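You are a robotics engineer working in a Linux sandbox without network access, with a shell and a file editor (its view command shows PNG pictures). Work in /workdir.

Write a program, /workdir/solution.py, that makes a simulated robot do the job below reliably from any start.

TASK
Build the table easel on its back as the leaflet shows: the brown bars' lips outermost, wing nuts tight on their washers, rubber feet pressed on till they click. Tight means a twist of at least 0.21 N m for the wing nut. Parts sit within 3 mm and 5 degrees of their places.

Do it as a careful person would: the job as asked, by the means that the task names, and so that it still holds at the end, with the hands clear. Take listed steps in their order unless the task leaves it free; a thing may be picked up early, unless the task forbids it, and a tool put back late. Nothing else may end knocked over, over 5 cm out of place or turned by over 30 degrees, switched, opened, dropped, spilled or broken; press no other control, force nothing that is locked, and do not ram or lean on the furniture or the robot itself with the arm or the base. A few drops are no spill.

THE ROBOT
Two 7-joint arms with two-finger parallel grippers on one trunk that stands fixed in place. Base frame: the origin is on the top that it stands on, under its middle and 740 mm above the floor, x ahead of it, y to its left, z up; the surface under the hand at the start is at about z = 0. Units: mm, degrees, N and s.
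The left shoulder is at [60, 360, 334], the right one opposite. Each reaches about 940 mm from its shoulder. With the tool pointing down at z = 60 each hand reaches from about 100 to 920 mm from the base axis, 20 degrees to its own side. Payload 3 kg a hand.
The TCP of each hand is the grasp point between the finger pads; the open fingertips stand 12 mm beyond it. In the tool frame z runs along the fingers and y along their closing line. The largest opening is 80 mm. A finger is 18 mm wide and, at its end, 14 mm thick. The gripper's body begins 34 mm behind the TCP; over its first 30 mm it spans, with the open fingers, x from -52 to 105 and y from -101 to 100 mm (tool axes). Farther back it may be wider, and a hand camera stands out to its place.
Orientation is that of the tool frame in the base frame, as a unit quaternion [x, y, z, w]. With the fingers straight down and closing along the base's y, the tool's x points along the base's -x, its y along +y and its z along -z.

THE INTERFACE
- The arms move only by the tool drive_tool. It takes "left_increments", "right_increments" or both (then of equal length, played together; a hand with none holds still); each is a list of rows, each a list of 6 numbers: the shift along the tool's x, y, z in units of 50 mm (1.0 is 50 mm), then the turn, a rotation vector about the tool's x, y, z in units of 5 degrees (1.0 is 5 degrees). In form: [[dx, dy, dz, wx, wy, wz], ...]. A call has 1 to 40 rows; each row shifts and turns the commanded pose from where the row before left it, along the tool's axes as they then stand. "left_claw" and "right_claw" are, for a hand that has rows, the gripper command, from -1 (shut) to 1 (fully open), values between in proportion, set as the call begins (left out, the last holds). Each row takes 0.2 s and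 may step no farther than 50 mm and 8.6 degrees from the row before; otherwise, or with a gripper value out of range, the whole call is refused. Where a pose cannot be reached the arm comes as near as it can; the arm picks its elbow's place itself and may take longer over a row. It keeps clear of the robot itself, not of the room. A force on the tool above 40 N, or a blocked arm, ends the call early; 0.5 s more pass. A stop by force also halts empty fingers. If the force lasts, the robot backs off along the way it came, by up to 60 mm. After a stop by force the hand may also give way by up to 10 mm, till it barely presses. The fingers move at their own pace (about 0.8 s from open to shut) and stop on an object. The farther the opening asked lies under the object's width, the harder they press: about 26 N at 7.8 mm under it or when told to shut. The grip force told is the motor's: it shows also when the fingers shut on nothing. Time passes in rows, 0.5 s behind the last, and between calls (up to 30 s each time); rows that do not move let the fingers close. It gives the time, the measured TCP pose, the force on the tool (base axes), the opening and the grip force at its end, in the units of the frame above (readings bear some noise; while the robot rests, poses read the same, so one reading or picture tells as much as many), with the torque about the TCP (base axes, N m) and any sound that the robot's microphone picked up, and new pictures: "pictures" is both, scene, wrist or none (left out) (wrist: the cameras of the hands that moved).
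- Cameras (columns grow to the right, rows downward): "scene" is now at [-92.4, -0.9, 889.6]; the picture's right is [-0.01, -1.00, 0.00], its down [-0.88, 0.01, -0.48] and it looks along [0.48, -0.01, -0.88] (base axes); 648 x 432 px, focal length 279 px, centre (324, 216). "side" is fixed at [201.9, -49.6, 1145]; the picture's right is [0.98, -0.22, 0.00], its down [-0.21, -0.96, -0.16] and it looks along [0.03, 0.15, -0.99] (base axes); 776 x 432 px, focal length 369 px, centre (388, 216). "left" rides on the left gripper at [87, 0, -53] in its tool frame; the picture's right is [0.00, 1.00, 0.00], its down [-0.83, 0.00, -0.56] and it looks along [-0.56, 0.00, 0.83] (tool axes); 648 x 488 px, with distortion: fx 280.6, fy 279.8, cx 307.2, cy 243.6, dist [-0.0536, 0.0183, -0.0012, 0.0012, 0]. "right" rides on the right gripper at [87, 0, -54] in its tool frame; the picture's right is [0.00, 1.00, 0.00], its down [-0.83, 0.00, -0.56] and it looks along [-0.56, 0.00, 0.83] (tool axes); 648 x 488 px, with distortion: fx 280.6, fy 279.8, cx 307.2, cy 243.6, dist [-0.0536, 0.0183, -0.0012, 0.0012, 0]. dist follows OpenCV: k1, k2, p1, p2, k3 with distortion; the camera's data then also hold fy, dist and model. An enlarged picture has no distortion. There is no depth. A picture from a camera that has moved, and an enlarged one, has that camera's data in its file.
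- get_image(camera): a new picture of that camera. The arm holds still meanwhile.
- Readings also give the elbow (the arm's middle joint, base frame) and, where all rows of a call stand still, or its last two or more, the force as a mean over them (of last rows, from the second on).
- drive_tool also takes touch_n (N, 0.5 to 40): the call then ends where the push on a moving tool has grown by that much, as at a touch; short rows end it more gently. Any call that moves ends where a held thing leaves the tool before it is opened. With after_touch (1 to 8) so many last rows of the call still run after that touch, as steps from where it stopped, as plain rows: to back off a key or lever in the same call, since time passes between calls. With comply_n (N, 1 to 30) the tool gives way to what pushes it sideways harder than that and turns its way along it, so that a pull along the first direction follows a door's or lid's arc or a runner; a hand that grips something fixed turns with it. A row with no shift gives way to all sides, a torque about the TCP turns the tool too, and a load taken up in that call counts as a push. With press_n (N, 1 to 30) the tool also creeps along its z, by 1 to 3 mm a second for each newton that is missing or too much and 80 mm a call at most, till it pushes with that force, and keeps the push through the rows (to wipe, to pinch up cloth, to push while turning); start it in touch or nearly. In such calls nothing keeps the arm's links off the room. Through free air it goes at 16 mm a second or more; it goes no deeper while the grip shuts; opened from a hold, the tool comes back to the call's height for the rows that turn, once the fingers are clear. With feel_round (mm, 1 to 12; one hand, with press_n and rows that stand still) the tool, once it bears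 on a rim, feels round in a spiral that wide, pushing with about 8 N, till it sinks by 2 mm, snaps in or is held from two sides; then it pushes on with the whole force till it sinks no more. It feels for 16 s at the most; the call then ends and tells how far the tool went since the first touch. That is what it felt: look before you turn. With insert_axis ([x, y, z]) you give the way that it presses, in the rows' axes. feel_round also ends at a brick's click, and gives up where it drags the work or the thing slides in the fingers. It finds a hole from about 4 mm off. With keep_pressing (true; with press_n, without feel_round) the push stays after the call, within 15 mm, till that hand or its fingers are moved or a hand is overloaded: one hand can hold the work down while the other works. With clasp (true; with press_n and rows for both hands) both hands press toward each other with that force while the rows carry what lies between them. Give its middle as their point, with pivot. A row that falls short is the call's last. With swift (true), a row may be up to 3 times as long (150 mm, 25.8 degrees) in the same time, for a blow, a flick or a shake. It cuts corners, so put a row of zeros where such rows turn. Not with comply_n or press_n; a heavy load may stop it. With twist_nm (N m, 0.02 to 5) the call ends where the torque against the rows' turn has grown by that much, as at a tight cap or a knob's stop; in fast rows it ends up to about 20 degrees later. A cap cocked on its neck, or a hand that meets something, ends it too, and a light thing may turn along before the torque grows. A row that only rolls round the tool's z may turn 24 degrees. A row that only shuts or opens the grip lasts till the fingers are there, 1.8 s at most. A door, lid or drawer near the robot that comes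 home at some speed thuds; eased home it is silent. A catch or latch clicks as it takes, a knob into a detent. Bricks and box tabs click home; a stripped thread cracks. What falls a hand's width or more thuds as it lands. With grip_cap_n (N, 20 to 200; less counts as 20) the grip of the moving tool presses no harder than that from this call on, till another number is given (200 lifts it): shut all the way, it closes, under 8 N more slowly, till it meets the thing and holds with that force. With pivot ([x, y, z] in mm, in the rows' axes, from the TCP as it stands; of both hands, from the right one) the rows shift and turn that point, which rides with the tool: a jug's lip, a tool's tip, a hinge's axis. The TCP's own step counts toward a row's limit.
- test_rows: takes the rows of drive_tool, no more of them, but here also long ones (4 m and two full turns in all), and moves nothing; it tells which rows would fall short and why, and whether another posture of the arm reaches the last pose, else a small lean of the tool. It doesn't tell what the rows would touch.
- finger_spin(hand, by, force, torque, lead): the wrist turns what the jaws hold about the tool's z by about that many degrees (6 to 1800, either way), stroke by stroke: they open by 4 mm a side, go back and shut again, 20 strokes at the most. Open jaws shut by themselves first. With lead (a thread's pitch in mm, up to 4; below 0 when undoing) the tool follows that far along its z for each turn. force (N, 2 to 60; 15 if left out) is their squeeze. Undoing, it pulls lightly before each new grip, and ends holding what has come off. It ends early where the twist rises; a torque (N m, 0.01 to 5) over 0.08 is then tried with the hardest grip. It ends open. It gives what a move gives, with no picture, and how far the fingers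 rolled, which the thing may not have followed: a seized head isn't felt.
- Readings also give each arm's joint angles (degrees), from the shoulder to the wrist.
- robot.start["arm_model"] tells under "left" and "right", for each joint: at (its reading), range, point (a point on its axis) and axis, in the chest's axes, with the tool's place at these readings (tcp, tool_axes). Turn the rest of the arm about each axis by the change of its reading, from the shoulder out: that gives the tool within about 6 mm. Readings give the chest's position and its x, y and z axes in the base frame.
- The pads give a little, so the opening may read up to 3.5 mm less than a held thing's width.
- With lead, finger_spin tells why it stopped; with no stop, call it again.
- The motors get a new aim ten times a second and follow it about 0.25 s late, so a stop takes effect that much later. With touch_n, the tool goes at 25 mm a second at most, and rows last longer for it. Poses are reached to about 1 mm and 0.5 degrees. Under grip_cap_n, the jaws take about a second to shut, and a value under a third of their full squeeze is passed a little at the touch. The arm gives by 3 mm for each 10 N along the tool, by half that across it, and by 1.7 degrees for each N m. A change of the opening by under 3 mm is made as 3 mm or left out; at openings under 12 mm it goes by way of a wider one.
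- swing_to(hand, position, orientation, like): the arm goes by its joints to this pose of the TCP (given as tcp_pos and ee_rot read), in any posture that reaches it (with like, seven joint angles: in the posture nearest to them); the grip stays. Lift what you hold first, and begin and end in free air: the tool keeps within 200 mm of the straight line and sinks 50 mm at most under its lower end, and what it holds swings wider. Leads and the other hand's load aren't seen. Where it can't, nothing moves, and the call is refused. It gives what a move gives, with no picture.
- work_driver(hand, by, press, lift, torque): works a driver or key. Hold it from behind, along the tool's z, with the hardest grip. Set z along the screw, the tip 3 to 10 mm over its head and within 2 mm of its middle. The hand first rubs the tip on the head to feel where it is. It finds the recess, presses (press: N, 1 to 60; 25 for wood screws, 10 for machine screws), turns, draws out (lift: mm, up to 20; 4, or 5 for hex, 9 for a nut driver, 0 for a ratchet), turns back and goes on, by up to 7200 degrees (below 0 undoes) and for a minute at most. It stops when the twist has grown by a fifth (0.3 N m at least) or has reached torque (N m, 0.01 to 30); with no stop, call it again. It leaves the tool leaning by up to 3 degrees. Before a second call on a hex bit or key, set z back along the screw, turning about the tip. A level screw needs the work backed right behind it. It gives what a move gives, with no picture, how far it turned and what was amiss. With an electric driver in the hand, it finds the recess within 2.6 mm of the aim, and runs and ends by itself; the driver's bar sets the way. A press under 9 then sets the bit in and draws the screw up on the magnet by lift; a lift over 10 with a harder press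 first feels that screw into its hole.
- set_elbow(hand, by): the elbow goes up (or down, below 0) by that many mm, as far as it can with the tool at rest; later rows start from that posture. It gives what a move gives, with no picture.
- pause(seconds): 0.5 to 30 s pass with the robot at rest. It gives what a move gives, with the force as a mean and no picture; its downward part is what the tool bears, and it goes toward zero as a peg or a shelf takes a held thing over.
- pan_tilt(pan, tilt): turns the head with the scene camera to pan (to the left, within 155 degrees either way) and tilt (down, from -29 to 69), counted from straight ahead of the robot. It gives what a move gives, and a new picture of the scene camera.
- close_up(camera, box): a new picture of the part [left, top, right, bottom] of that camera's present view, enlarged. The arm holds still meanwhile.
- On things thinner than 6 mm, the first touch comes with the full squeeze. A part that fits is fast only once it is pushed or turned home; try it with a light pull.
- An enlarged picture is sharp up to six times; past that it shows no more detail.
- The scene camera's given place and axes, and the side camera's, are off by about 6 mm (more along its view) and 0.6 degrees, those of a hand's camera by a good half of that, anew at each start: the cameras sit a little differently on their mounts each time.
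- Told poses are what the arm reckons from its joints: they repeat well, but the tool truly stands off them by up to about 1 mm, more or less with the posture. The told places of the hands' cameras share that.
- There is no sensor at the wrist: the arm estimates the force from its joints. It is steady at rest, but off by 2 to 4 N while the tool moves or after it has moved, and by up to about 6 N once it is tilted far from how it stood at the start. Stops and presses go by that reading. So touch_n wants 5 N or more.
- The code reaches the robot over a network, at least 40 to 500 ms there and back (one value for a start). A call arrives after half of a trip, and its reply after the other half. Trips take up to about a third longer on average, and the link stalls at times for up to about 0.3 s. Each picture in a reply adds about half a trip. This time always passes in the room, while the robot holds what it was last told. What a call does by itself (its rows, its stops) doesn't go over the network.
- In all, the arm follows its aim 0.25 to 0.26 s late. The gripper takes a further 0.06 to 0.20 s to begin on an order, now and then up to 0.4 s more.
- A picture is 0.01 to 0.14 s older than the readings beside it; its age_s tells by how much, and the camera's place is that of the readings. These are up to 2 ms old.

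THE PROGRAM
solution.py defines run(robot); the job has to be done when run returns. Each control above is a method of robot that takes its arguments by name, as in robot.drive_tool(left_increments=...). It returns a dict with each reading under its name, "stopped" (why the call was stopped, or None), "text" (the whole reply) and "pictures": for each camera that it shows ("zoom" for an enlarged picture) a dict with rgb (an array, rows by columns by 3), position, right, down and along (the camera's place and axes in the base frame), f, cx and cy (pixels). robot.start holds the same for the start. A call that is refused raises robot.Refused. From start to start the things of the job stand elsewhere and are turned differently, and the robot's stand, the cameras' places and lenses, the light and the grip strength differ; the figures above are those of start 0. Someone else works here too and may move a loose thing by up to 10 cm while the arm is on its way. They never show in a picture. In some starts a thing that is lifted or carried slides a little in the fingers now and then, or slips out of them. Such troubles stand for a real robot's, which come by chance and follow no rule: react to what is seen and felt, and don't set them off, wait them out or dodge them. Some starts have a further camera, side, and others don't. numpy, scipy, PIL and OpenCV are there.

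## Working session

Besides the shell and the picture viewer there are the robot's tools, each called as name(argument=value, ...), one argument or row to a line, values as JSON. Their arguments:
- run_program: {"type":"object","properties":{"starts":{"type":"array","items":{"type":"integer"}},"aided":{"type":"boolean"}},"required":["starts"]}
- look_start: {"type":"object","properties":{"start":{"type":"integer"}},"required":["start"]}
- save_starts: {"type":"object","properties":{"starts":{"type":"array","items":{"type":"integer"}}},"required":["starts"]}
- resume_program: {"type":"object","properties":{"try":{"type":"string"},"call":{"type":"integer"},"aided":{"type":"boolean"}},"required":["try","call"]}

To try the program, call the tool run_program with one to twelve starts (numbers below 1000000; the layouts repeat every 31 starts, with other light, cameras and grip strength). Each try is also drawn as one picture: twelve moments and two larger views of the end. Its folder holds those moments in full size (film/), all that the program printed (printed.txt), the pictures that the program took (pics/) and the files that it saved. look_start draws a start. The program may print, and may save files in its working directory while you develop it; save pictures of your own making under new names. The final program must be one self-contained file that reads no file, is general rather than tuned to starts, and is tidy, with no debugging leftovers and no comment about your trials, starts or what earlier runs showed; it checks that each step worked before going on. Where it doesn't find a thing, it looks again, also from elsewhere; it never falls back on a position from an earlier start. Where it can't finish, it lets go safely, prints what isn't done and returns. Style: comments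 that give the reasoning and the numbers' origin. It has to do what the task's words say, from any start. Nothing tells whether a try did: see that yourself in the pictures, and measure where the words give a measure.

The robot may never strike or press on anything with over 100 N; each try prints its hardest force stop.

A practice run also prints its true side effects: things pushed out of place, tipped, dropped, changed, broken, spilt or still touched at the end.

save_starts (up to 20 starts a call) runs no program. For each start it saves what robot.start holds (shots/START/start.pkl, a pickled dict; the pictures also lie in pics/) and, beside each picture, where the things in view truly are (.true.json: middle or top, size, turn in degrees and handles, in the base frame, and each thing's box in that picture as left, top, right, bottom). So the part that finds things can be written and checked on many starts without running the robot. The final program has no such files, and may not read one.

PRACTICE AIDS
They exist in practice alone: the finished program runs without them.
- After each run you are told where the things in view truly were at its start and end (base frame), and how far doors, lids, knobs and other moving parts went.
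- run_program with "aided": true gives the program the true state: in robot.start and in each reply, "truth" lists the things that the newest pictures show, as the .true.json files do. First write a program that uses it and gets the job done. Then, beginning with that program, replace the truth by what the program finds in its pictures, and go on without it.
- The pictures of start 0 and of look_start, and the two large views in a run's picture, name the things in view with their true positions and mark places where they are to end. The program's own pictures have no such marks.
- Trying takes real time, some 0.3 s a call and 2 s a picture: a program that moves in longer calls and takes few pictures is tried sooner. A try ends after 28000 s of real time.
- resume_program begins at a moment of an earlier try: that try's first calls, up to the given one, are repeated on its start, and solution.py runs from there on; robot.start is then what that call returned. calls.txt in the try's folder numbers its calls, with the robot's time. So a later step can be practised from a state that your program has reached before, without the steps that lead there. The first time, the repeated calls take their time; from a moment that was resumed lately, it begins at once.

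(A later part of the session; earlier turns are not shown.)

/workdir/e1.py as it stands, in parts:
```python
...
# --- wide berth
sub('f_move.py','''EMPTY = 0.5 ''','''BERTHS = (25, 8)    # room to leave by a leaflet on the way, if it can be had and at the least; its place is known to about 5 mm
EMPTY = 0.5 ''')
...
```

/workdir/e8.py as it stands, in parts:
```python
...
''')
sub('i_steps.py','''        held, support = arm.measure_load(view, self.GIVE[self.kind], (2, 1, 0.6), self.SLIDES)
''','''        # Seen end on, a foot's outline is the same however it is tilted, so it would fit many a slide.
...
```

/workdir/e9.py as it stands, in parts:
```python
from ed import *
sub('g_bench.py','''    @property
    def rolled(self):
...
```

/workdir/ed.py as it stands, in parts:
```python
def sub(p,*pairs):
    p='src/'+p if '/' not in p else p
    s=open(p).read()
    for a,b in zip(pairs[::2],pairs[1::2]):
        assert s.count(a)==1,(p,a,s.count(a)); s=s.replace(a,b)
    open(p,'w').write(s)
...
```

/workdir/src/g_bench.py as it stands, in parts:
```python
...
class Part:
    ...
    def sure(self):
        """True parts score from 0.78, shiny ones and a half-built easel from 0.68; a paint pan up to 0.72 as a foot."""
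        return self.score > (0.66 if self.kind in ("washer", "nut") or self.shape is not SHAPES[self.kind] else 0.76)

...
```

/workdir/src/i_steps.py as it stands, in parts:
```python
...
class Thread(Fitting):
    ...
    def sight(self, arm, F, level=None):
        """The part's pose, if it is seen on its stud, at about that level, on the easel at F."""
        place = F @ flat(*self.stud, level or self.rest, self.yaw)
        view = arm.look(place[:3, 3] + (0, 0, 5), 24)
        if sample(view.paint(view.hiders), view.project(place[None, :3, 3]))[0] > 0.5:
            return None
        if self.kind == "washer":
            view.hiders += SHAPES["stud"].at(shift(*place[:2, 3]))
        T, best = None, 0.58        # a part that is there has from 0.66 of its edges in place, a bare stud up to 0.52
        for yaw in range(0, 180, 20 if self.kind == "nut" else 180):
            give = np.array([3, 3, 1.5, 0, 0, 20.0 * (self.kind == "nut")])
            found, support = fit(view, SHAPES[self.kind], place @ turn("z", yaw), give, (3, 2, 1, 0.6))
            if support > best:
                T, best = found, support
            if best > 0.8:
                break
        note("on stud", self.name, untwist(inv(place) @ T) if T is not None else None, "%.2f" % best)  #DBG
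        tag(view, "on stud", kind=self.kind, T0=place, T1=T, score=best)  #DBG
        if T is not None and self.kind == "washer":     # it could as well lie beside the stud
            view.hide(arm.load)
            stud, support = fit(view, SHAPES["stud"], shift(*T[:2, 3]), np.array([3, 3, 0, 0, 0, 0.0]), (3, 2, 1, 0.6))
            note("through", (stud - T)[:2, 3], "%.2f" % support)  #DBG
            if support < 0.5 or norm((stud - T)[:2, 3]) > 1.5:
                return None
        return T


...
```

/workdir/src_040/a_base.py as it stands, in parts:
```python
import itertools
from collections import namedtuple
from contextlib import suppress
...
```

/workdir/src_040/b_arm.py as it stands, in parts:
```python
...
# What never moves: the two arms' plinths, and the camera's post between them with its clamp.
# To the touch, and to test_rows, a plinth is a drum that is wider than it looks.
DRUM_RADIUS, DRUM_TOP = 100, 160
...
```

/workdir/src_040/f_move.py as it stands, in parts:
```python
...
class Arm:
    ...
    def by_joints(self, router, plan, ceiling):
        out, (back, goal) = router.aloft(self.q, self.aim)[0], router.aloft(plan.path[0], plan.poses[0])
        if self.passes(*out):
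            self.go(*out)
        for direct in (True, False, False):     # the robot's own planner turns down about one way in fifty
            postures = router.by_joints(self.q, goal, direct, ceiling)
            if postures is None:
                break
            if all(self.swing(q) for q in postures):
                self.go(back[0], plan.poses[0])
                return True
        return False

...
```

```bash
cd /workdir; cat src/d_view.py src/e_space.py
```

```text
# ---------------------------------------------------------------- pictures

def ramp(value, low, high):
    return np.clip((value - low) / (high - low), 0, 1)


def disc(radius):
    return cv2.getStructuringElement(cv2.MORPH_ELLIPSE, (2 * int(radius) + 1,) * 2)


def stencil(shape, outlines, grow=0):
    """A mask with the hull of each set of (row, column) points filled in."""
    mask = np.zeros(shape, np.uint8)
    for points in outlines:
        hull = cv2.convexHull((np.clip(points[:, ::-1], -1e4, 1e4) * 8).round().astype(np.int32))
        cv2.fillConvexPoly(mask, hull, 1, shift=3)
    return cv2.dilate(mask, disc(grow)) if grow else mask


def sample(image, pixels):
    grid = np.asarray(pixels, np.float32).reshape(len(pixels), -1, 2)
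    found = cv2.remap(np.asarray(image, np.float32), grid, None, cv2.INTER_LINEAR, borderMode=cv2.BORDER_REPLICATE)
    return found.reshape(np.shape(pixels)[:-1] + image.shape[2:])


def tints(rgb):
    """Red and blue against green, as logarithms, so that shade does not change them."""
    log = np.log(rgb + 8.0)
    return log[..., 0] - log[..., 1], log[..., 2] - log[..., 1], log[..., 1]


def mat_colour(rgb):
    """The tints of the green mat in this camera: the yardstick for its colour cast."""
    red, blue, light = tints(cv2.blur(rgb, (5, 5)).astype(np.float32))
    green = (red + blue < -0.15) & (red < -0.04) & (blue < 0.03)
    if green.mean() < 0.03:
        return None
    return np.array([np.median(tint[green]) for tint in (red, blue, light)])


MOUNT = shift(86.65, 0, -53) @ turn("y", -34.18) @ turn("z", 90)       # where a hand's camera is told to sit


class View:
    """An enlarged picture from a hand's camera, with the camera's pose and the hand that hides part of it."""

    def __init__(self, picture, tcp, opening, mount, mat, load):
        self.rgb = picture["rgb"][..., :3].astype(np.float32)
        self.size = np.array(self.rgb.shape[1::-1])
        # The camera's data count from a pixel's corner, OpenCV from its middle.
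        self.f, self.centre = picture["f"], np.array([picture["cx"], picture["cy"]]) - 0.5
        # The camera's axes are given in more digits than the tool's; its place strays from the tool's by 1 mm.
        self.tool = shift(*tcp)
        axes = np.c_[picture["right"], picture["down"], picture["along"]]
        self.tool[:3, :3] = Rotation.from_matrix(axes @ MOUNT[:3, :3].T).as_matrix()
        self.T, self.opening, self.mat = self.tool @ mount, opening, mat
        self.hide(load)
        self.known, self.screens = [], []   # the wood that is known to lie there; the faces of solids that may be in front
        self.blob = None                    # points on the table that outline what is sought
        self.inked = lru_cache(None)(lambda name: self.ink(cv2.GaussianBlur(self.rgb, (0, 0), 0.8), name))

    def hide(self, load):
        """Say what the hand holds, if that counts as in the way."""
        self.hiders = [carry(self.tool, solid) for solid in hand_solids(self.opening) + (load.solids if load else [])]

    def project(self, points):
        p = carry(inv(self.T), points)
        return p[..., :2] / np.maximum(p[..., 2:], 1) * self.f + self.centre

    def ground(self, pixels, z):
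        """Where the rays through these pixels meet the level z."""
        slope = (np.asarray(pixels, float) - self.centre) / self.f
        rays = np.concatenate([slope, np.ones_like(slope[..., :1])], -1) @ self.T[:3, :3].T
        return self.T[:3, 3] + rays * (z - self.T[2, 3]) / np.minimum(rays[..., 2:], -1e-3)

    def inside(self, pixels, margin=2):
        return ((pixels >= margin) & (pixels <= self.size - 1 - margin)).all(-1)

    def ink(self, rgb, name):
        """How surely (0 to 1) each colour is of this kind, judged against the mat's."""
        red, blue, light = (tint - base for tint, base in zip(tints(rgb), self.mat))
        warmth = red - blue
        if name in ("wood", "brass"):       # both have far more red than blue, but brass is yellower
            yellow = ramp(-red - blue, -0.12, 0.08)
            return ramp(warmth, 0.25, 0.45) * (yellow if name == "brass" else 1 - yellow)
        if name == "warm":                  # brass from afar, blurred with the blue board
            return ramp(warmth, 0.1, 0.3)
        if name == "mat":
            return ramp(-abs(red + 0.05), -0.25, -0.15) * ramp(-abs(blue), -0.25, -0.15)
        if name == "board":
            return ramp(-warmth, 0.2, 0.35)
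        if name == "black":
            return ramp(red, 0.06, 0.16) * ramp(-abs(warmth - 0.05), -0.32, -0.2) * ramp(-light, 0.1, 0.35)
        # Steel is neutral, and brighter than the mat unless it mirrors the hand; "grey" allows for that.
        neutral = ramp(red, 0.02, 0.12) * ramp(-abs(warmth), -0.32, -0.2)
        return neutral * (ramp(light, -0.1, 0.15) if name == "steel" else ramp(light, -0.9, -0.6))

    def paint(self, solids, grow=0):
        """The mask of these convex solids (corners in the base frame)."""
        return stencil(self.size[::-1], [self.project(corners)[:, ::-1] for corners in solids], grow)


def hidden(eye, points, faces):
    """Which points lie behind or within the convex solid with these faces, as seen from eye."""
    at_eye = faces[:, :3] @ eye + faces[:, 3]
    rate = (points - eye) @ faces[:, :3].T
    with np.errstate(divide="ignore", invalid="ignore"):
        crossing = -at_eye / rate
    enters = np.where(rate < 0, crossing, 0).max(1)
    leaves = np.where(rate > 0, crossing, 1).min(1)
    return np.minimum(leaves, 1) > enters


def find_edges(view, shape, T, reach):
    """Look across each visible edge of the shape at T, up to reach mm either way.

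    Gives the numbers of the shape's points, the pixels where their edges were found, the edges' normals in the
    picture, the mm for each pixel there, and a weight from 0 to 1 for each find.
    """
    eye = carry(inv(T), view.T[:3, 3])
    sight = eye - shape.point
    front_a, front_b = (sight * shape.face_a).sum(1) > 0, (sight * shape.face_b).sum(1) > 0
    ring = shape.solid < 0
    # Besides the outline, a flat top shows against its own flanks, which get less light.
    crease = shape.brim & front_a & front_b
    keep = np.flatnonzero(np.where(ring, front_a, front_a != front_b) | crease)
    points = carry(T, shape.point[keep])
    pixels = view.project(points)
    scale = carry(inv(view.T), points)[:, 2] / view.f
    seen = view.inside(pixels, 4) & (scale > 0)
    for index, faces in enumerate(shape.faces):
        own = (shape.solid[keep] == index) | (ring[keep] & (index == 0))
        seen &= own | ~hidden(eye, shape.point[keep], faces + (0, 0, 0, -0.15))
    for faces in [ConvexHull(corners).equations for corners in view.hiders] + view.screens:
        seen &= ~hidden(view.T[:3, 3], points, faces)
    keep, points, pixels, scale = keep[seen], points[seen], pixels[seen], scale[seen]
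    if len(keep) < 3:
        return keep[:0], pixels[:0], pixels[:0], scale[:0], scale[:0]
    along = view.project(points + 0.1 * shape.along[keep] @ T[:3, :3].T) - pixels
    along /= norm(along)[:, None] + 1e-9
    normal = along[:, ::-1] * (1, -1)
    level = (ring | shape.brim)[keep]
    outward = np.where(level[:, None], shape.face_b[keep], shape.face_a[keep] + shape.face_b[keep])
    outward = view.project(points + 0.1 * outward @ T[:3, :3].T) - pixels
    normal *= np.sign((normal * outward).sum(1) + 1e-12)[:, None]

    stride = np.maximum(reach / scale / 12, 0.6)[:, None]
    steps = np.arange(-15, 16)
    lines = pixels[:, None] + (steps * stride)[..., None] * normal[:, None]
    profile = sum(sample(view.rgb, lines + k * (stride * along)[:, None]) for k in (-1.2, 0, 1.2)) / 3
    before, after = profile[:, :-6], profile[:, 6:]
    contrast = norm(profile[:, 4:-2] - profile[:, 2:-4]) / (norm(profile[:, 3:-3]) + 60)
    # The part's own colour should end at its edge; a hole is darker than what surrounds it.
    darker = np.log((before.sum(-1) + 30) / (after.sum(-1) + 30))
    right_way = np.full(contrast.shape, 0.5)
    for ink in set(shape.ink[keep]) - {"rim"}:
        rows = shape.ink[keep] == ink
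        if ink == "hole":
            right_way[rows] = ramp(np.where(ring[keep][rows, None], darker[rows], -darker[rows]), 0, 0.3)
        elif ink == "pale":
            right_way[rows] = view.ink(before[rows], "wood") * np.maximum(ramp(darker[rows], 0, 0.3), 1 - view.ink(after[rows], "wood"))
        else:
            own = view.ink(before[rows], ink)
            ends = np.maximum(own - view.ink(after[rows], ink), 0) * ~crease[keep][rows, None]
            right_way[rows] = np.maximum(ends, own * ramp(darker[rows], 0, 0.4) * shape.brim[keep][rows, None])
    distance = abs(steps[3:-3]) * stride * scale[:, None] / np.maximum(reach, 1.5 * scale[:, None])
    merit = np.sqrt(contrast) * (0.1 + right_way) * np.exp(-distance ** 2 / 2) * (distance <= 1.01)
    rows = np.arange(len(keep))
    best = np.clip(merit.argmax(1), 1, merit.shape[1] - 2)
    for _ in range(2):
        best = np.clip(best - 1 + contrast[rows[:, None], best[:, None] + (-1, 0, 1)].argmax(1), 1, merit.shape[1] - 2)
    low, mid, high = (contrast[rows, best + k] for k in (-1, 0, 1))
    offset = steps[3:-3][best] + np.clip((high - low) / np.maximum(2 * (2 * mid - low - high), 1e-6), -0.5, 0.5)
    weight = ramp(mid, 0.015, 0.06) * (0.1 + 0.9 * ramp(right_way[rows, best], 0, 0.5))
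    return keep, pixels + offset[:, None] * stride * normal, normal, scale, weight


ON_TABLE = np.array([30, 30, 0, 0, 0, 30.0])


def fit(view, shape, T, give=ON_TABLE, reaches=(5, 3, 1.5, 0.8), axes=np.eye(3)):
    """Move the shape from T till its edges lie on the picture's.

    give: how far it may be off along and about the axes (mm, degrees; 0 holds it).
    Gives the pose, and the share of its visible edges that were found in place.
    """
    start, change = T, np.zeros(6)
    pivot = shift(*T[:3, 3])
    pivot[:3, :3] = axes

    def moved(v):
        return pivot @ twist(v) @ inv(pivot) @ start

    for reach in reaches:
        seen, found, normal, scale, weight = find_edges(view, shape, T, reach)
        if len(seen) < 8:
            return T, 0.0

        def miss(v):
            return ((view.project(carry(moved(v), shape.point[seen])) - found) * normal).sum(1) * scale

        error = miss(change)
        slope = np.stack([(miss(change + 0.01 * unit) - error) / 0.01 * size if size else 0 * error
                          for unit, size in zip(np.eye(6), give)], 1)
        now = np.divide(change, give, out=np.zeros(6), where=np.array(give) > 0)
        step = np.zeros(6)
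        for width in (1.0, 0.6, 0.4, 0.4):
            # Neighbouring edge points err alike, so each counts as uncertain by 0.4 mm.
            trust = weight / (1 + ((error + slope @ step) / np.maximum(width * reach / 2, scale / 2)) ** 2) ** 2 / 0.4 ** 2
            step = -np.linalg.solve((slope.T * trust) @ slope + np.eye(6), (slope.T * trust) @ error + now)
        change = change + step * give
        T = moved(change)
    in_place = ramp(weight, 0, 0.6) * (abs(error + slope @ step) < np.maximum(0.6, 1.1 * scale))
    # A stick's long sides fit wherever it is along its length, so its ends and holes have to fit as well.
    across = shape.slender & (abs(shape.along[seen, 0]) < 0.75)
    return T, float(min(in_place.mean(), in_place[across].mean() + 0.15 if across.sum() > 5 else 1))


# Straight edges of the pad at +y that its camera sees, as (one end, other end, way out of the pad), with
# y counted from the gripping face: two borders with the finger's white shell, and the pad's two ends.
PAD_EDGES = np.array([[(8.6, 9.65, 9), (9, 9.5, -4), (0, 1, 0)], [(7, 8.1, -5.7), (-7, 8.1, -5.7), (0, 1, 0)],
                      [(7.9, 2, 10.67), (7.9, 6.5, 10.67), (0, 0, 1)], [(-8.8, 2, -5.17), (-8.8, 6, -5.25), (0, 0, -1)]])


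def seat_camera(views):
    """How a hand's camera truly sits, from pictures of its own pads; and the share of their edges found."""
    def edges(view):
        lines = PAD_EDGES + np.outer((1, 1, 0), (0, view.opening / 2, 0))
        a, b, out = np.concatenate([lines, lines * (1, -1, 1)]).repeat(8, 0).transpose(1, 0, 2)
        points = a + (b - a) * np.resize(np.linspace(0, 1, 8), len(a))[:, None]
        return [carry(inv(MOUNT), p) for p in (points, points + 0.01 * (b - a), points + out)]

    def pixels(view, points):
        return points[..., :2] / points[..., 2:] * view.f + view.centre

    # First the shift that has dark within the edges and light beyond them.
    ticks = np.arange(-9, 9.1, 0.75)
    trials = np.array(list(itertools.product(ticks, ticks, 2 * ticks)))
    points, _, out = (p[::2] - trials[:, None] for p in edges(views[0]))
    light = np.log(views[0].rgb.sum(-1) + 30)
    step = sample(light, pixels(views[0], out)) - sample(light, pixels(views[0], 2 * points - out))
    change = np.r_[trials[np.minimum(step, 0.6).mean(1).argmax()], 0, 0, 0]
    for reach in (2, 1.2, 0.8):
        finds, weights = [], []
        for view in views:
            points = edges(view)
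            at, along, out = (pixels(view, carry(inv(twist(change)), p)) for p in points)
            normal = (along - at)[:, ::-1] * (1, -1) / norm(along - at)[:, None]
            normal *= np.sign((normal * (out - at)).sum(1))[:, None]
            scale = points[0][:, 2:] / view.f
            steps = np.linspace(-reach, reach, 25) / scale
            profile = sample(view.rgb, at[:, None] + steps[..., None] * normal[:, None]).sum(-1)
            rise = ndimage.gaussian_filter1d(profile, 1.2, order=1, mode="nearest")
            peak = np.maximum(rise - 0.6 * rise.max(1, keepdims=True), 1e-9)
            found = at + ((peak * steps).sum(1) / peak.sum(1))[:, None] * normal
            finds.append((view, points[0], found, normal * scale))
            weights.append(ramp(rise.max(1) * 12 / reach, 20, 60) * view.inside(at, 5))

        def misses(v):
            return np.array([((pixels(view, carry(inv(twist(v)), points)) - found) * normal).sum(1)
                             for view, points, found, normal in finds])

        # The camera may be off by several mm but only 0.25 degrees; an edge point is sure to 0.25 mm.
        change = least_squares(lambda v: np.r_[(misses(v) * weights).ravel() / 0.25, v / (9, 9, 9, 0.25, 0.25, 0.25)],
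                               change, loss="soft_l1").x
    return MOUNT @ twist(change), float(np.mean((abs(misses(change)) < 0.25) & (np.array(weights) > 0.3)))


def slide(image, inside, beside, blind=0):
    """Where the mask inside best covers the image's ink while the mask beside stays off it: score, cell.

    A blind cell counts as a fair match on both sides, so that what is seen decides.
    """
    within, around = image * (1 - blind) + 0.6 * blind, image * (1 - blind) + 0.05 * blind
    kernel = np.dstack([inside / max(inside.sum(), 1), beside / -max(float(beside.sum()), 1)])
    scores = cv2.matchTemplate(np.dstack([within, around]).astype(np.float32), kernel.astype(np.float32), cv2.TM_CCORR)
    return float(scores.max()), np.array(np.unravel_index(scores.argmax(), scores.shape))


def spot(view, shape, poses, reach):
    """Slide the shape's outline, in each pose, up to reach mm over the table. Gives (score, pose) for each."""
    level = carry(poses[0], shape.corners)[:, 2].mean()
    shadows = np.array([view.ground(view.project(carry(T, shape.corners)), level)[:, :2] for T in poses])
    low, high = shadows.min((0, 1)), shadows.max((0, 1))
    cell = max((high - low).max() / 80, reach / 100)
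    size, spare = ((high - low) / cell).astype(int) + 10, int(reach / cell)
    grid = np.dstack([*np.indices(size + 2 * spare) - 5 - spare, np.zeros(size + 2 * spare)]) * cell + (*low, level)
    pixels = view.project(grid)
    width = (int(np.clip(np.median(norm(pixels[1:] - pixels[:-1])), 1, 15)),) * 2
    image = sample(cv2.blur(view.inked(shape.colour), width), pixels)
    blind = (~view.inside(pixels) | (sample(view.paint(view.hiders), pixels) > 0)).astype(np.float32)
    if shape.colour == "wood":      # an end may lie under the robot's white plinth, behind a leaflet or on other wood
        blind = np.maximum(blind, sample(np.maximum(cv2.blur(view.inked("steel"), width), view.paint(view.known)), pixels))
    if view.blob is not None:       # a neighbour of the same colour counts for less
        image *= 0.55 + 0.45 * stencil(image.shape, [(view.blob[:, :2] - grid[0, 0, :2]) / cell], 4 / cell)
    found = []
    for T, shadow in zip(poses, shadows):
        inside = stencil(size, np.split((shadow - low) / cell + 5, np.cumsum([len(s) for s in shape.solids])[:-1]))
        score, at = slide(image, inside, cv2.dilate(inside, disc(3)) - inside, blind)
        found.append((score, shift(*(at - spare) * cell) @ T))
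    return found


def bedded(shape, T, beds):
    """A stick's pose once it has settled on the map of heights beds, where its middle is lowest."""
    way = flat(*carry(T, shape.middle)[:2], 0, heading(T[:, 0]))
    x = np.linspace(-1, 1, 60) * (shape.radius - 8)
    under = beds.height(carry(way, np.outer(x, (1, 0, 0))))
    rise, pitch = min(((under + np.tan(np.radians(pitch)) * x).max() + abs(pitch) / 100, pitch) for pitch in np.arange(-20, 20.1, 0.5))
    return way @ shift(z=rise) @ turn("y", pitch) @ shape.resting(turn("x", roll_of(T)))


def refine(view, shape, T, give):
    """As fit, from a rough pose; a stick is tried from three places along its length, and may lean if it is off the mat."""
    size = min(shape.radius / 8, 5)
    if shape.slender and carry(T, shape.middle)[2] > carry(shape.resting(turn("x", roll_of(T))), shape.middle)[2] + 1:
        give = give + (0, 0, 2, 1, 1, 0)
    return max((fit(view, shape, T @ shift(x), give, (size, size * 0.6, size * 0.4, 0.7))
                for x in ((0, -6, 6) if shape.slender else (0,))), key=lambda fitted: fitted[1])


Sighting = namedtuple("Sighting", "score kind T")


def identify(view, shapes, point, reach, beds):
    """Which of the shapes (by kind) best explains the picture near point (on what it rests on), and how it lies.

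    The score is 1 for a flawless match.
    """
    best = Sighting(0, None, None)
    for rank, (kind, shape) in itertools.product(range(5), shapes.items()):
        if rank >= len(RESTS[kind]) or (rank and kind in WOOD and best.score > 0.76):
            continue
        rest = shape.resting(RESTS[kind][rank])
        round_ = kind in ("washer", "foot") and lean(rest) % 180 < 1
        yaws = np.arange(0, 360, 360 if round_ else 3 if shape.radius > 40 else 10)
        found = spot(view, shape, [flat(*point, yaw) @ rest for yaw in yaws], reach)
        scores = np.array([score for score, _ in found])
        # Many parts have nearly the same outline end for end; their edges and holes decide.
        for index in {scores.argmax(), (scores - (abs(wrap(yaws - yaws[scores.argmax()])) < 150)).argmax()}:
            outline, T = found[index]
            if outline > max(0.35, 2 * best.score - 1):
                for _ in range(2 * shape.slender):
                    if abs(bedded(shape, T, beds) - T).max() > 0.5:
                        outline, T = spot(view, shape, [bedded(shape, T, beds)], 20)[0]
                T, support = refine(view, shape, T, ON_TABLE * (1, 1, 1, 1, 1, not round_))
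                note("   try", kind, round(lean(rest)), "%.2f %.2f" % (outline, support), level=2)  #DBG
                # From above, a nut on its wings looks much like an upright one, and it is far rarer.
                rare = kind == "nut" and lean(rest) > 170
                best = max(best, Sighting((outline + support) / 2 - 0.06 * rare, kind, T), key=lambda s: s.score)
    return best


# The ink by which a part of each colour is noticed: on the mat or the board, and on wood.
CLUE_INKS = {"board": ("board", None), "wood": ("wood", None), "brass": ("warm", "brass"), "black": ("black", "black"), "grey": ("steel", "steel")}


def clues(view, known, beds, strays):
    """Blobs of a part's colour, other than the known solids: (colour, mask), largest first.

    They lie on the mat or the board; those of the colours in strays also on the solids in beds.
    """
    masked, wood = view.paint(known, 3) | view.paint(view.hiders, 4), view.paint(beds, 3)
    ground = np.maximum(view.inked("mat"), view.inked("board"))
    found = []
    for colour, (ink, ink_on_wood) in CLUE_INKS.items():
        on_wood = view.inked(ink_on_wood) if ink_on_wood and colour in strays else 0
        mask = cv2.morphologyEx((np.where(wood, on_wood, view.inked(ink)) > 0.5) * (1 - masked), cv2.MORPH_OPEN, disc(1))
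        labels, _ = ndimage.label(mask, np.ones((3, 3)))
        for index in np.flatnonzero(np.bincount(labels.ravel())[1:] >= 14) + 1:
            blob = (labels == index).astype(np.uint8)
            around = (cv2.dilate(blob, disc(5)) > cv2.dilate(blob, disc(2))) & ((masked | wood) == 0)
            if wood[blob > 0].any() or (around.any() and ground[around].mean() > 0.55):
                found.append((colour, blob))
    return sorted(found, key=lambda clue: -int(clue[1].sum()))


# ---------------------------------------------------------------- free space

MAP_CORNER, MAP_SIZE = np.array([-150, -1100]), np.array([1000, 2200])     # the table, in cells of 1 mm
MOST_AWKWARD = 5.5
# path lists the postures on the way through the poses; slack is how far they cut into the arms' usual distances;
# mate, where both arms work together, lists the other arm's postures.
Plan = namedtuple("Plan", "hand poses path cost slack mate", defaults=[0, None])


def skin(x0, x1, y0, y1, z0, z1, step):
    """Points all over a box."""
    ticks = [np.linspace(a, b, int(np.ceil((b - a) / step)) + 1) for a, b in ((x0, x1), (y0, y1), (z0, z1))]
    points = np.stack(np.meshgrid(*ticks), -1).reshape(-1, 3)
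    return points[((points == (x0, y0, z0)) | (points == (x1, y1, z1))).any(1)]


@lru_cache(None)
def hand_points(opening):
    """Points on the fingers, the hand's body, the box behind it and the camera, in the tool frame."""
    points = [skin(-20, 20, -102, 102, -90, -33, 11), skin(-53, -20, -26, 26, -80, -44, 12),
              skin(66, 91, -23, 23, -80, -48, 12), skin(91, 105, -23, 23, -85, -66, 12)]
    for side in (1, -1):
        inner = opening / 2
        finger = [skin(-9, 9, inner, inner + 14, -6, 12, 4.7), skin(-10, 10, inner + 8, inner + 20, -21, -13, 8),
                  skin(-11, 11, inner + 10, inner + 27, -33, -22, 8)]
        points += [part * (1, side, 1) for part in finger]
    return np.vstack(points)


def outward(T):
    """The level direction from the nearer plinth toward T."""
    way = (T[:3, 3] - SHOULDER["left" if T[1, 3] > 0 else "right"]) * (1, 1, 0)
    return way / norm(way)


def parked(hand):
    """Where an idle hand waits: high, and out on its own side."""
    side = 1 if hand == "left" else -1
    return down((330, 590 * side, 400), 180 + 40 * side, 20)


@lru_cache(None)
def parked_posture(hand):
    q = solve_arm(hand, parked(hand))
    return q[awkwardness(q).argmin()]


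class Space:
    """The room as the arms must respect it: a map of heights for what is low, faces for what is tall.

    Under a map of heights a hand that is clear somewhere is clear all the way up from there, so
    hands come and go straight up and down.
    """

    def __init__(self, heights=None, tall=()):
        self.heights = np.zeros(MAP_SIZE, np.uint8) if heights is None else heights
        self.tall = list(tall)

    def plus(self, solids, margin=1):
        heights = self.heights.copy()
        for corners in solids:
            cells = corners[:, :2] - MAP_CORNER
            low = np.clip(cells.min(0) - margin - 2, 0, MAP_SIZE - 1).astype(int)
            high = np.clip(cells.max(0) + margin + 3, low + 1, MAP_SIZE).astype(int)
            top = np.uint8(np.clip(np.ceil(corners[:, 2].max() - 0.01), 0, 255))
            window = heights[low[0]:high[0], low[1]:high[1]]
            np.maximum(window, stencil(window.shape, [cells - low], margin) * top, out=window)
        return Space(heights, self.tall)

    def height(self, points):
        cells = np.clip((points[..., :2] - MAP_CORNER + 0.5).astype(int), 0, MAP_SIZE - 1)
        return self.heights[cells[..., 0], cells[..., 1]]

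    def off_tall(self, points):
        """How far, at least, each point is from all tall things. The drums' places are sure, so they need 6 mm less room."""
        apart = off_drums(points) + 6
        for faces in self.tall:
            apart = np.minimum(apart, (points @ faces[:, :3].T + faces[:, 3]).max(-1))
        return apart

    def headroom(self, poses, points, margin=10):
        """For each pose, how high these points of it stand over what is under them; -1000 by a tall thing."""
        poses = np.reshape(poses, (-1, 4, 4))
        placed = points @ poses[:, :3, :3].transpose(0, 2, 1) + poses[:, None, :3, 3]
        room = (placed[..., 2] - self.height(placed)).min(1)
        return np.where(self.off_tall(placed).min(1) > margin, room, -1e3)

    def admits(self, hand, q, beside=None, slack=0):
        """Which postures keep the arm off itself, the other arm (in the posture beside) and the room.

        The gaps are those from which on the robot's own guard lets an arm pass; a little nearer it still may.
        """
        q = np.atleast_2d(q)
        balls, radii = arm_balls(link_frames(hand, q)), BALL_AT[:, 3]
        other = arm_balls(link_frames(OTHER[hand], parked_posture(OTHER[hand]) if beside is None else beside))
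        root, moving, outer, links = BALL_LINK < 2, BALL_LINK > 1, BALL_LINK > 3, (BALL_LINK > 1) & (BALL_LINK < 7)
        return (((q >= RANGE[:, 0]) & (q <= RANGE[:, 1])).all(1)
                & (gap(balls[:, outer], radii[outer], balls[:, root], radii[root]) > 24 - slack)
                & ((off_drums(balls[:, moving]) - radii[moving]).min(1) > 10 - slack)
                & (gap(balls[:, moving], radii[moving], POST[:, :3], POST[:, 3]) > 12 - slack)
                & (gap(balls[:, moving], radii[moving], other, radii) > 44 - slack)
                & ((self.off_tall(balls[:, links]) - radii[links]).min(1) > 12 - min(slack, 4))
                & ((balls[:, links, 2] - radii[links] - self.height(balls[:, links])).min(1) > 15 - min(slack, 4)))

    def postures(self, hand, T, beside=None, slack=0):
        """Up to five admitted postures that reach T, plainest first and no two alike."""
        q = solve_arm(hand, T)
        q = q[awkwardness(q) < MOST_AWKWARD]
        cost = awkwardness(q) + shakiness(q)
        q = q[cost.argsort()][:(cost < MOST_AWKWARD).sum()]
        unlike = []
        while len(q) and len(unlike) < 14:
            unlike.append(q[0])
            q = q[abs(q - q[0]).max(1) > 11]
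        return np.array(unlike)[self.admits(hand, unlike, beside, slack)][:5] if unlike else q

    def takes(self, tool, opening):
        """Whether there is room for a hand."""
        return self.headroom(tool, hand_points(round(opening)))[0] > -0.1

    def plan(self, hand, poses, key=-1, beside=None, slack=0):
        """A plan for rows through these poses, with the posture chosen at poses[key]; or None."""
        key %= len(poses)
        best = None
        for start in self.postures(hand, poses[key], beside, slack):
            if best and best.cost < awkwardness(start) + shakiness(start)[0] + 0.7:
                break
            path = np.vstack([glide(hand, start, poses[:key][::-1])[::-1], glide(hand, start, poses[key + 1:])])
            cost = (awkwardness(path) + shakiness(path)).max()
            if cost < (best.cost if best else MOST_AWKWARD) and self.admits(hand, path, beside, slack).all():
                best = Plan(hand, list(poses), path, cost, slack)
        return best
```

```bash
cd /workdir; cat > e10.py <<'EOF'
from ed import *
sub('g_bench.py','''"""True parts score from 0.78, shiny ones and a half-built easel from 0.68; a paint pan up to 0.72 as a foot."""''',
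 '''"""Whether the match is too good for a mere look-alike. Mirroring metal, or a half-built easel's shadows, cost 0.1."""''')
sub('i_steps.py',"# a part that is there has from 0.66 of its edges in place, a bare stud up to 0.52","# the bare stud and its hole can pass for about half of a part's edges")
sub('f_move.py',"# the robot's own planner turns down about one way in fifty","# the robot's own planner may turn a way down")
sub('b_arm.py',"# To the touch, and to test_rows, a plinth is a drum that is wider than it looks.","# For the robot's guard (see test_rows) a plinth is a drum, and wider than it looks.")
sub('a_base.py','import itertools\n','''"""Builds the table easel on its back, in the leaflet's order.

The hand cameras survey the table, and each part is found by fitting a model of its edges to an enlarged picture.
The mast, the legs and the two brown bars go over the frame's pins, then the washers and the wing nuts on its studs.
One hand holds the easel while the other tightens a nut or presses a foot on. Each step is checked by sight or by
feel; after a failure the table is looked at again, and the step is tried anew.
"""
import itertools
''')
EOF
python e10.py; cat build.py; python build.py; python -c "import solution; print(len(solution.STEPS))"; cp solution.py sol_clean_a.py; rm -rf src_042; cp -r src src_042; python build.py ex/log.py; head -12 solution.py
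```

```text
import sys,glob
parts=[f for f in sorted(glob.glob('src/*.py'))]
extra=[a for a in sys.argv[1:] if not a.startswith('-')]
text=''.join(open(f).read() for f in parts+extra)
if not extra: text=''.join(l for l in text.splitlines(True) if not l.rstrip().endswith('#DBG'))
open('solution.py','w').write(text)
19
"""Builds the table easel on its back, in the leaflet's order.

The hand cameras survey the table, and each part is found by fitting a model of its edges to an enlarged picture.
The mast, the legs and the two brown bars go over the frame's pins, then the washers and the wing nuts on its studs.
One hand holds the easel while the other tightens a nut or presses a foot on. Each step is checked by sight or by
feel; after a failure the table is looked at again, and the step is tried anew.
"""
import itertools
from collections import namedtuple
from contextlib import suppress
from functools import lru_cache
```

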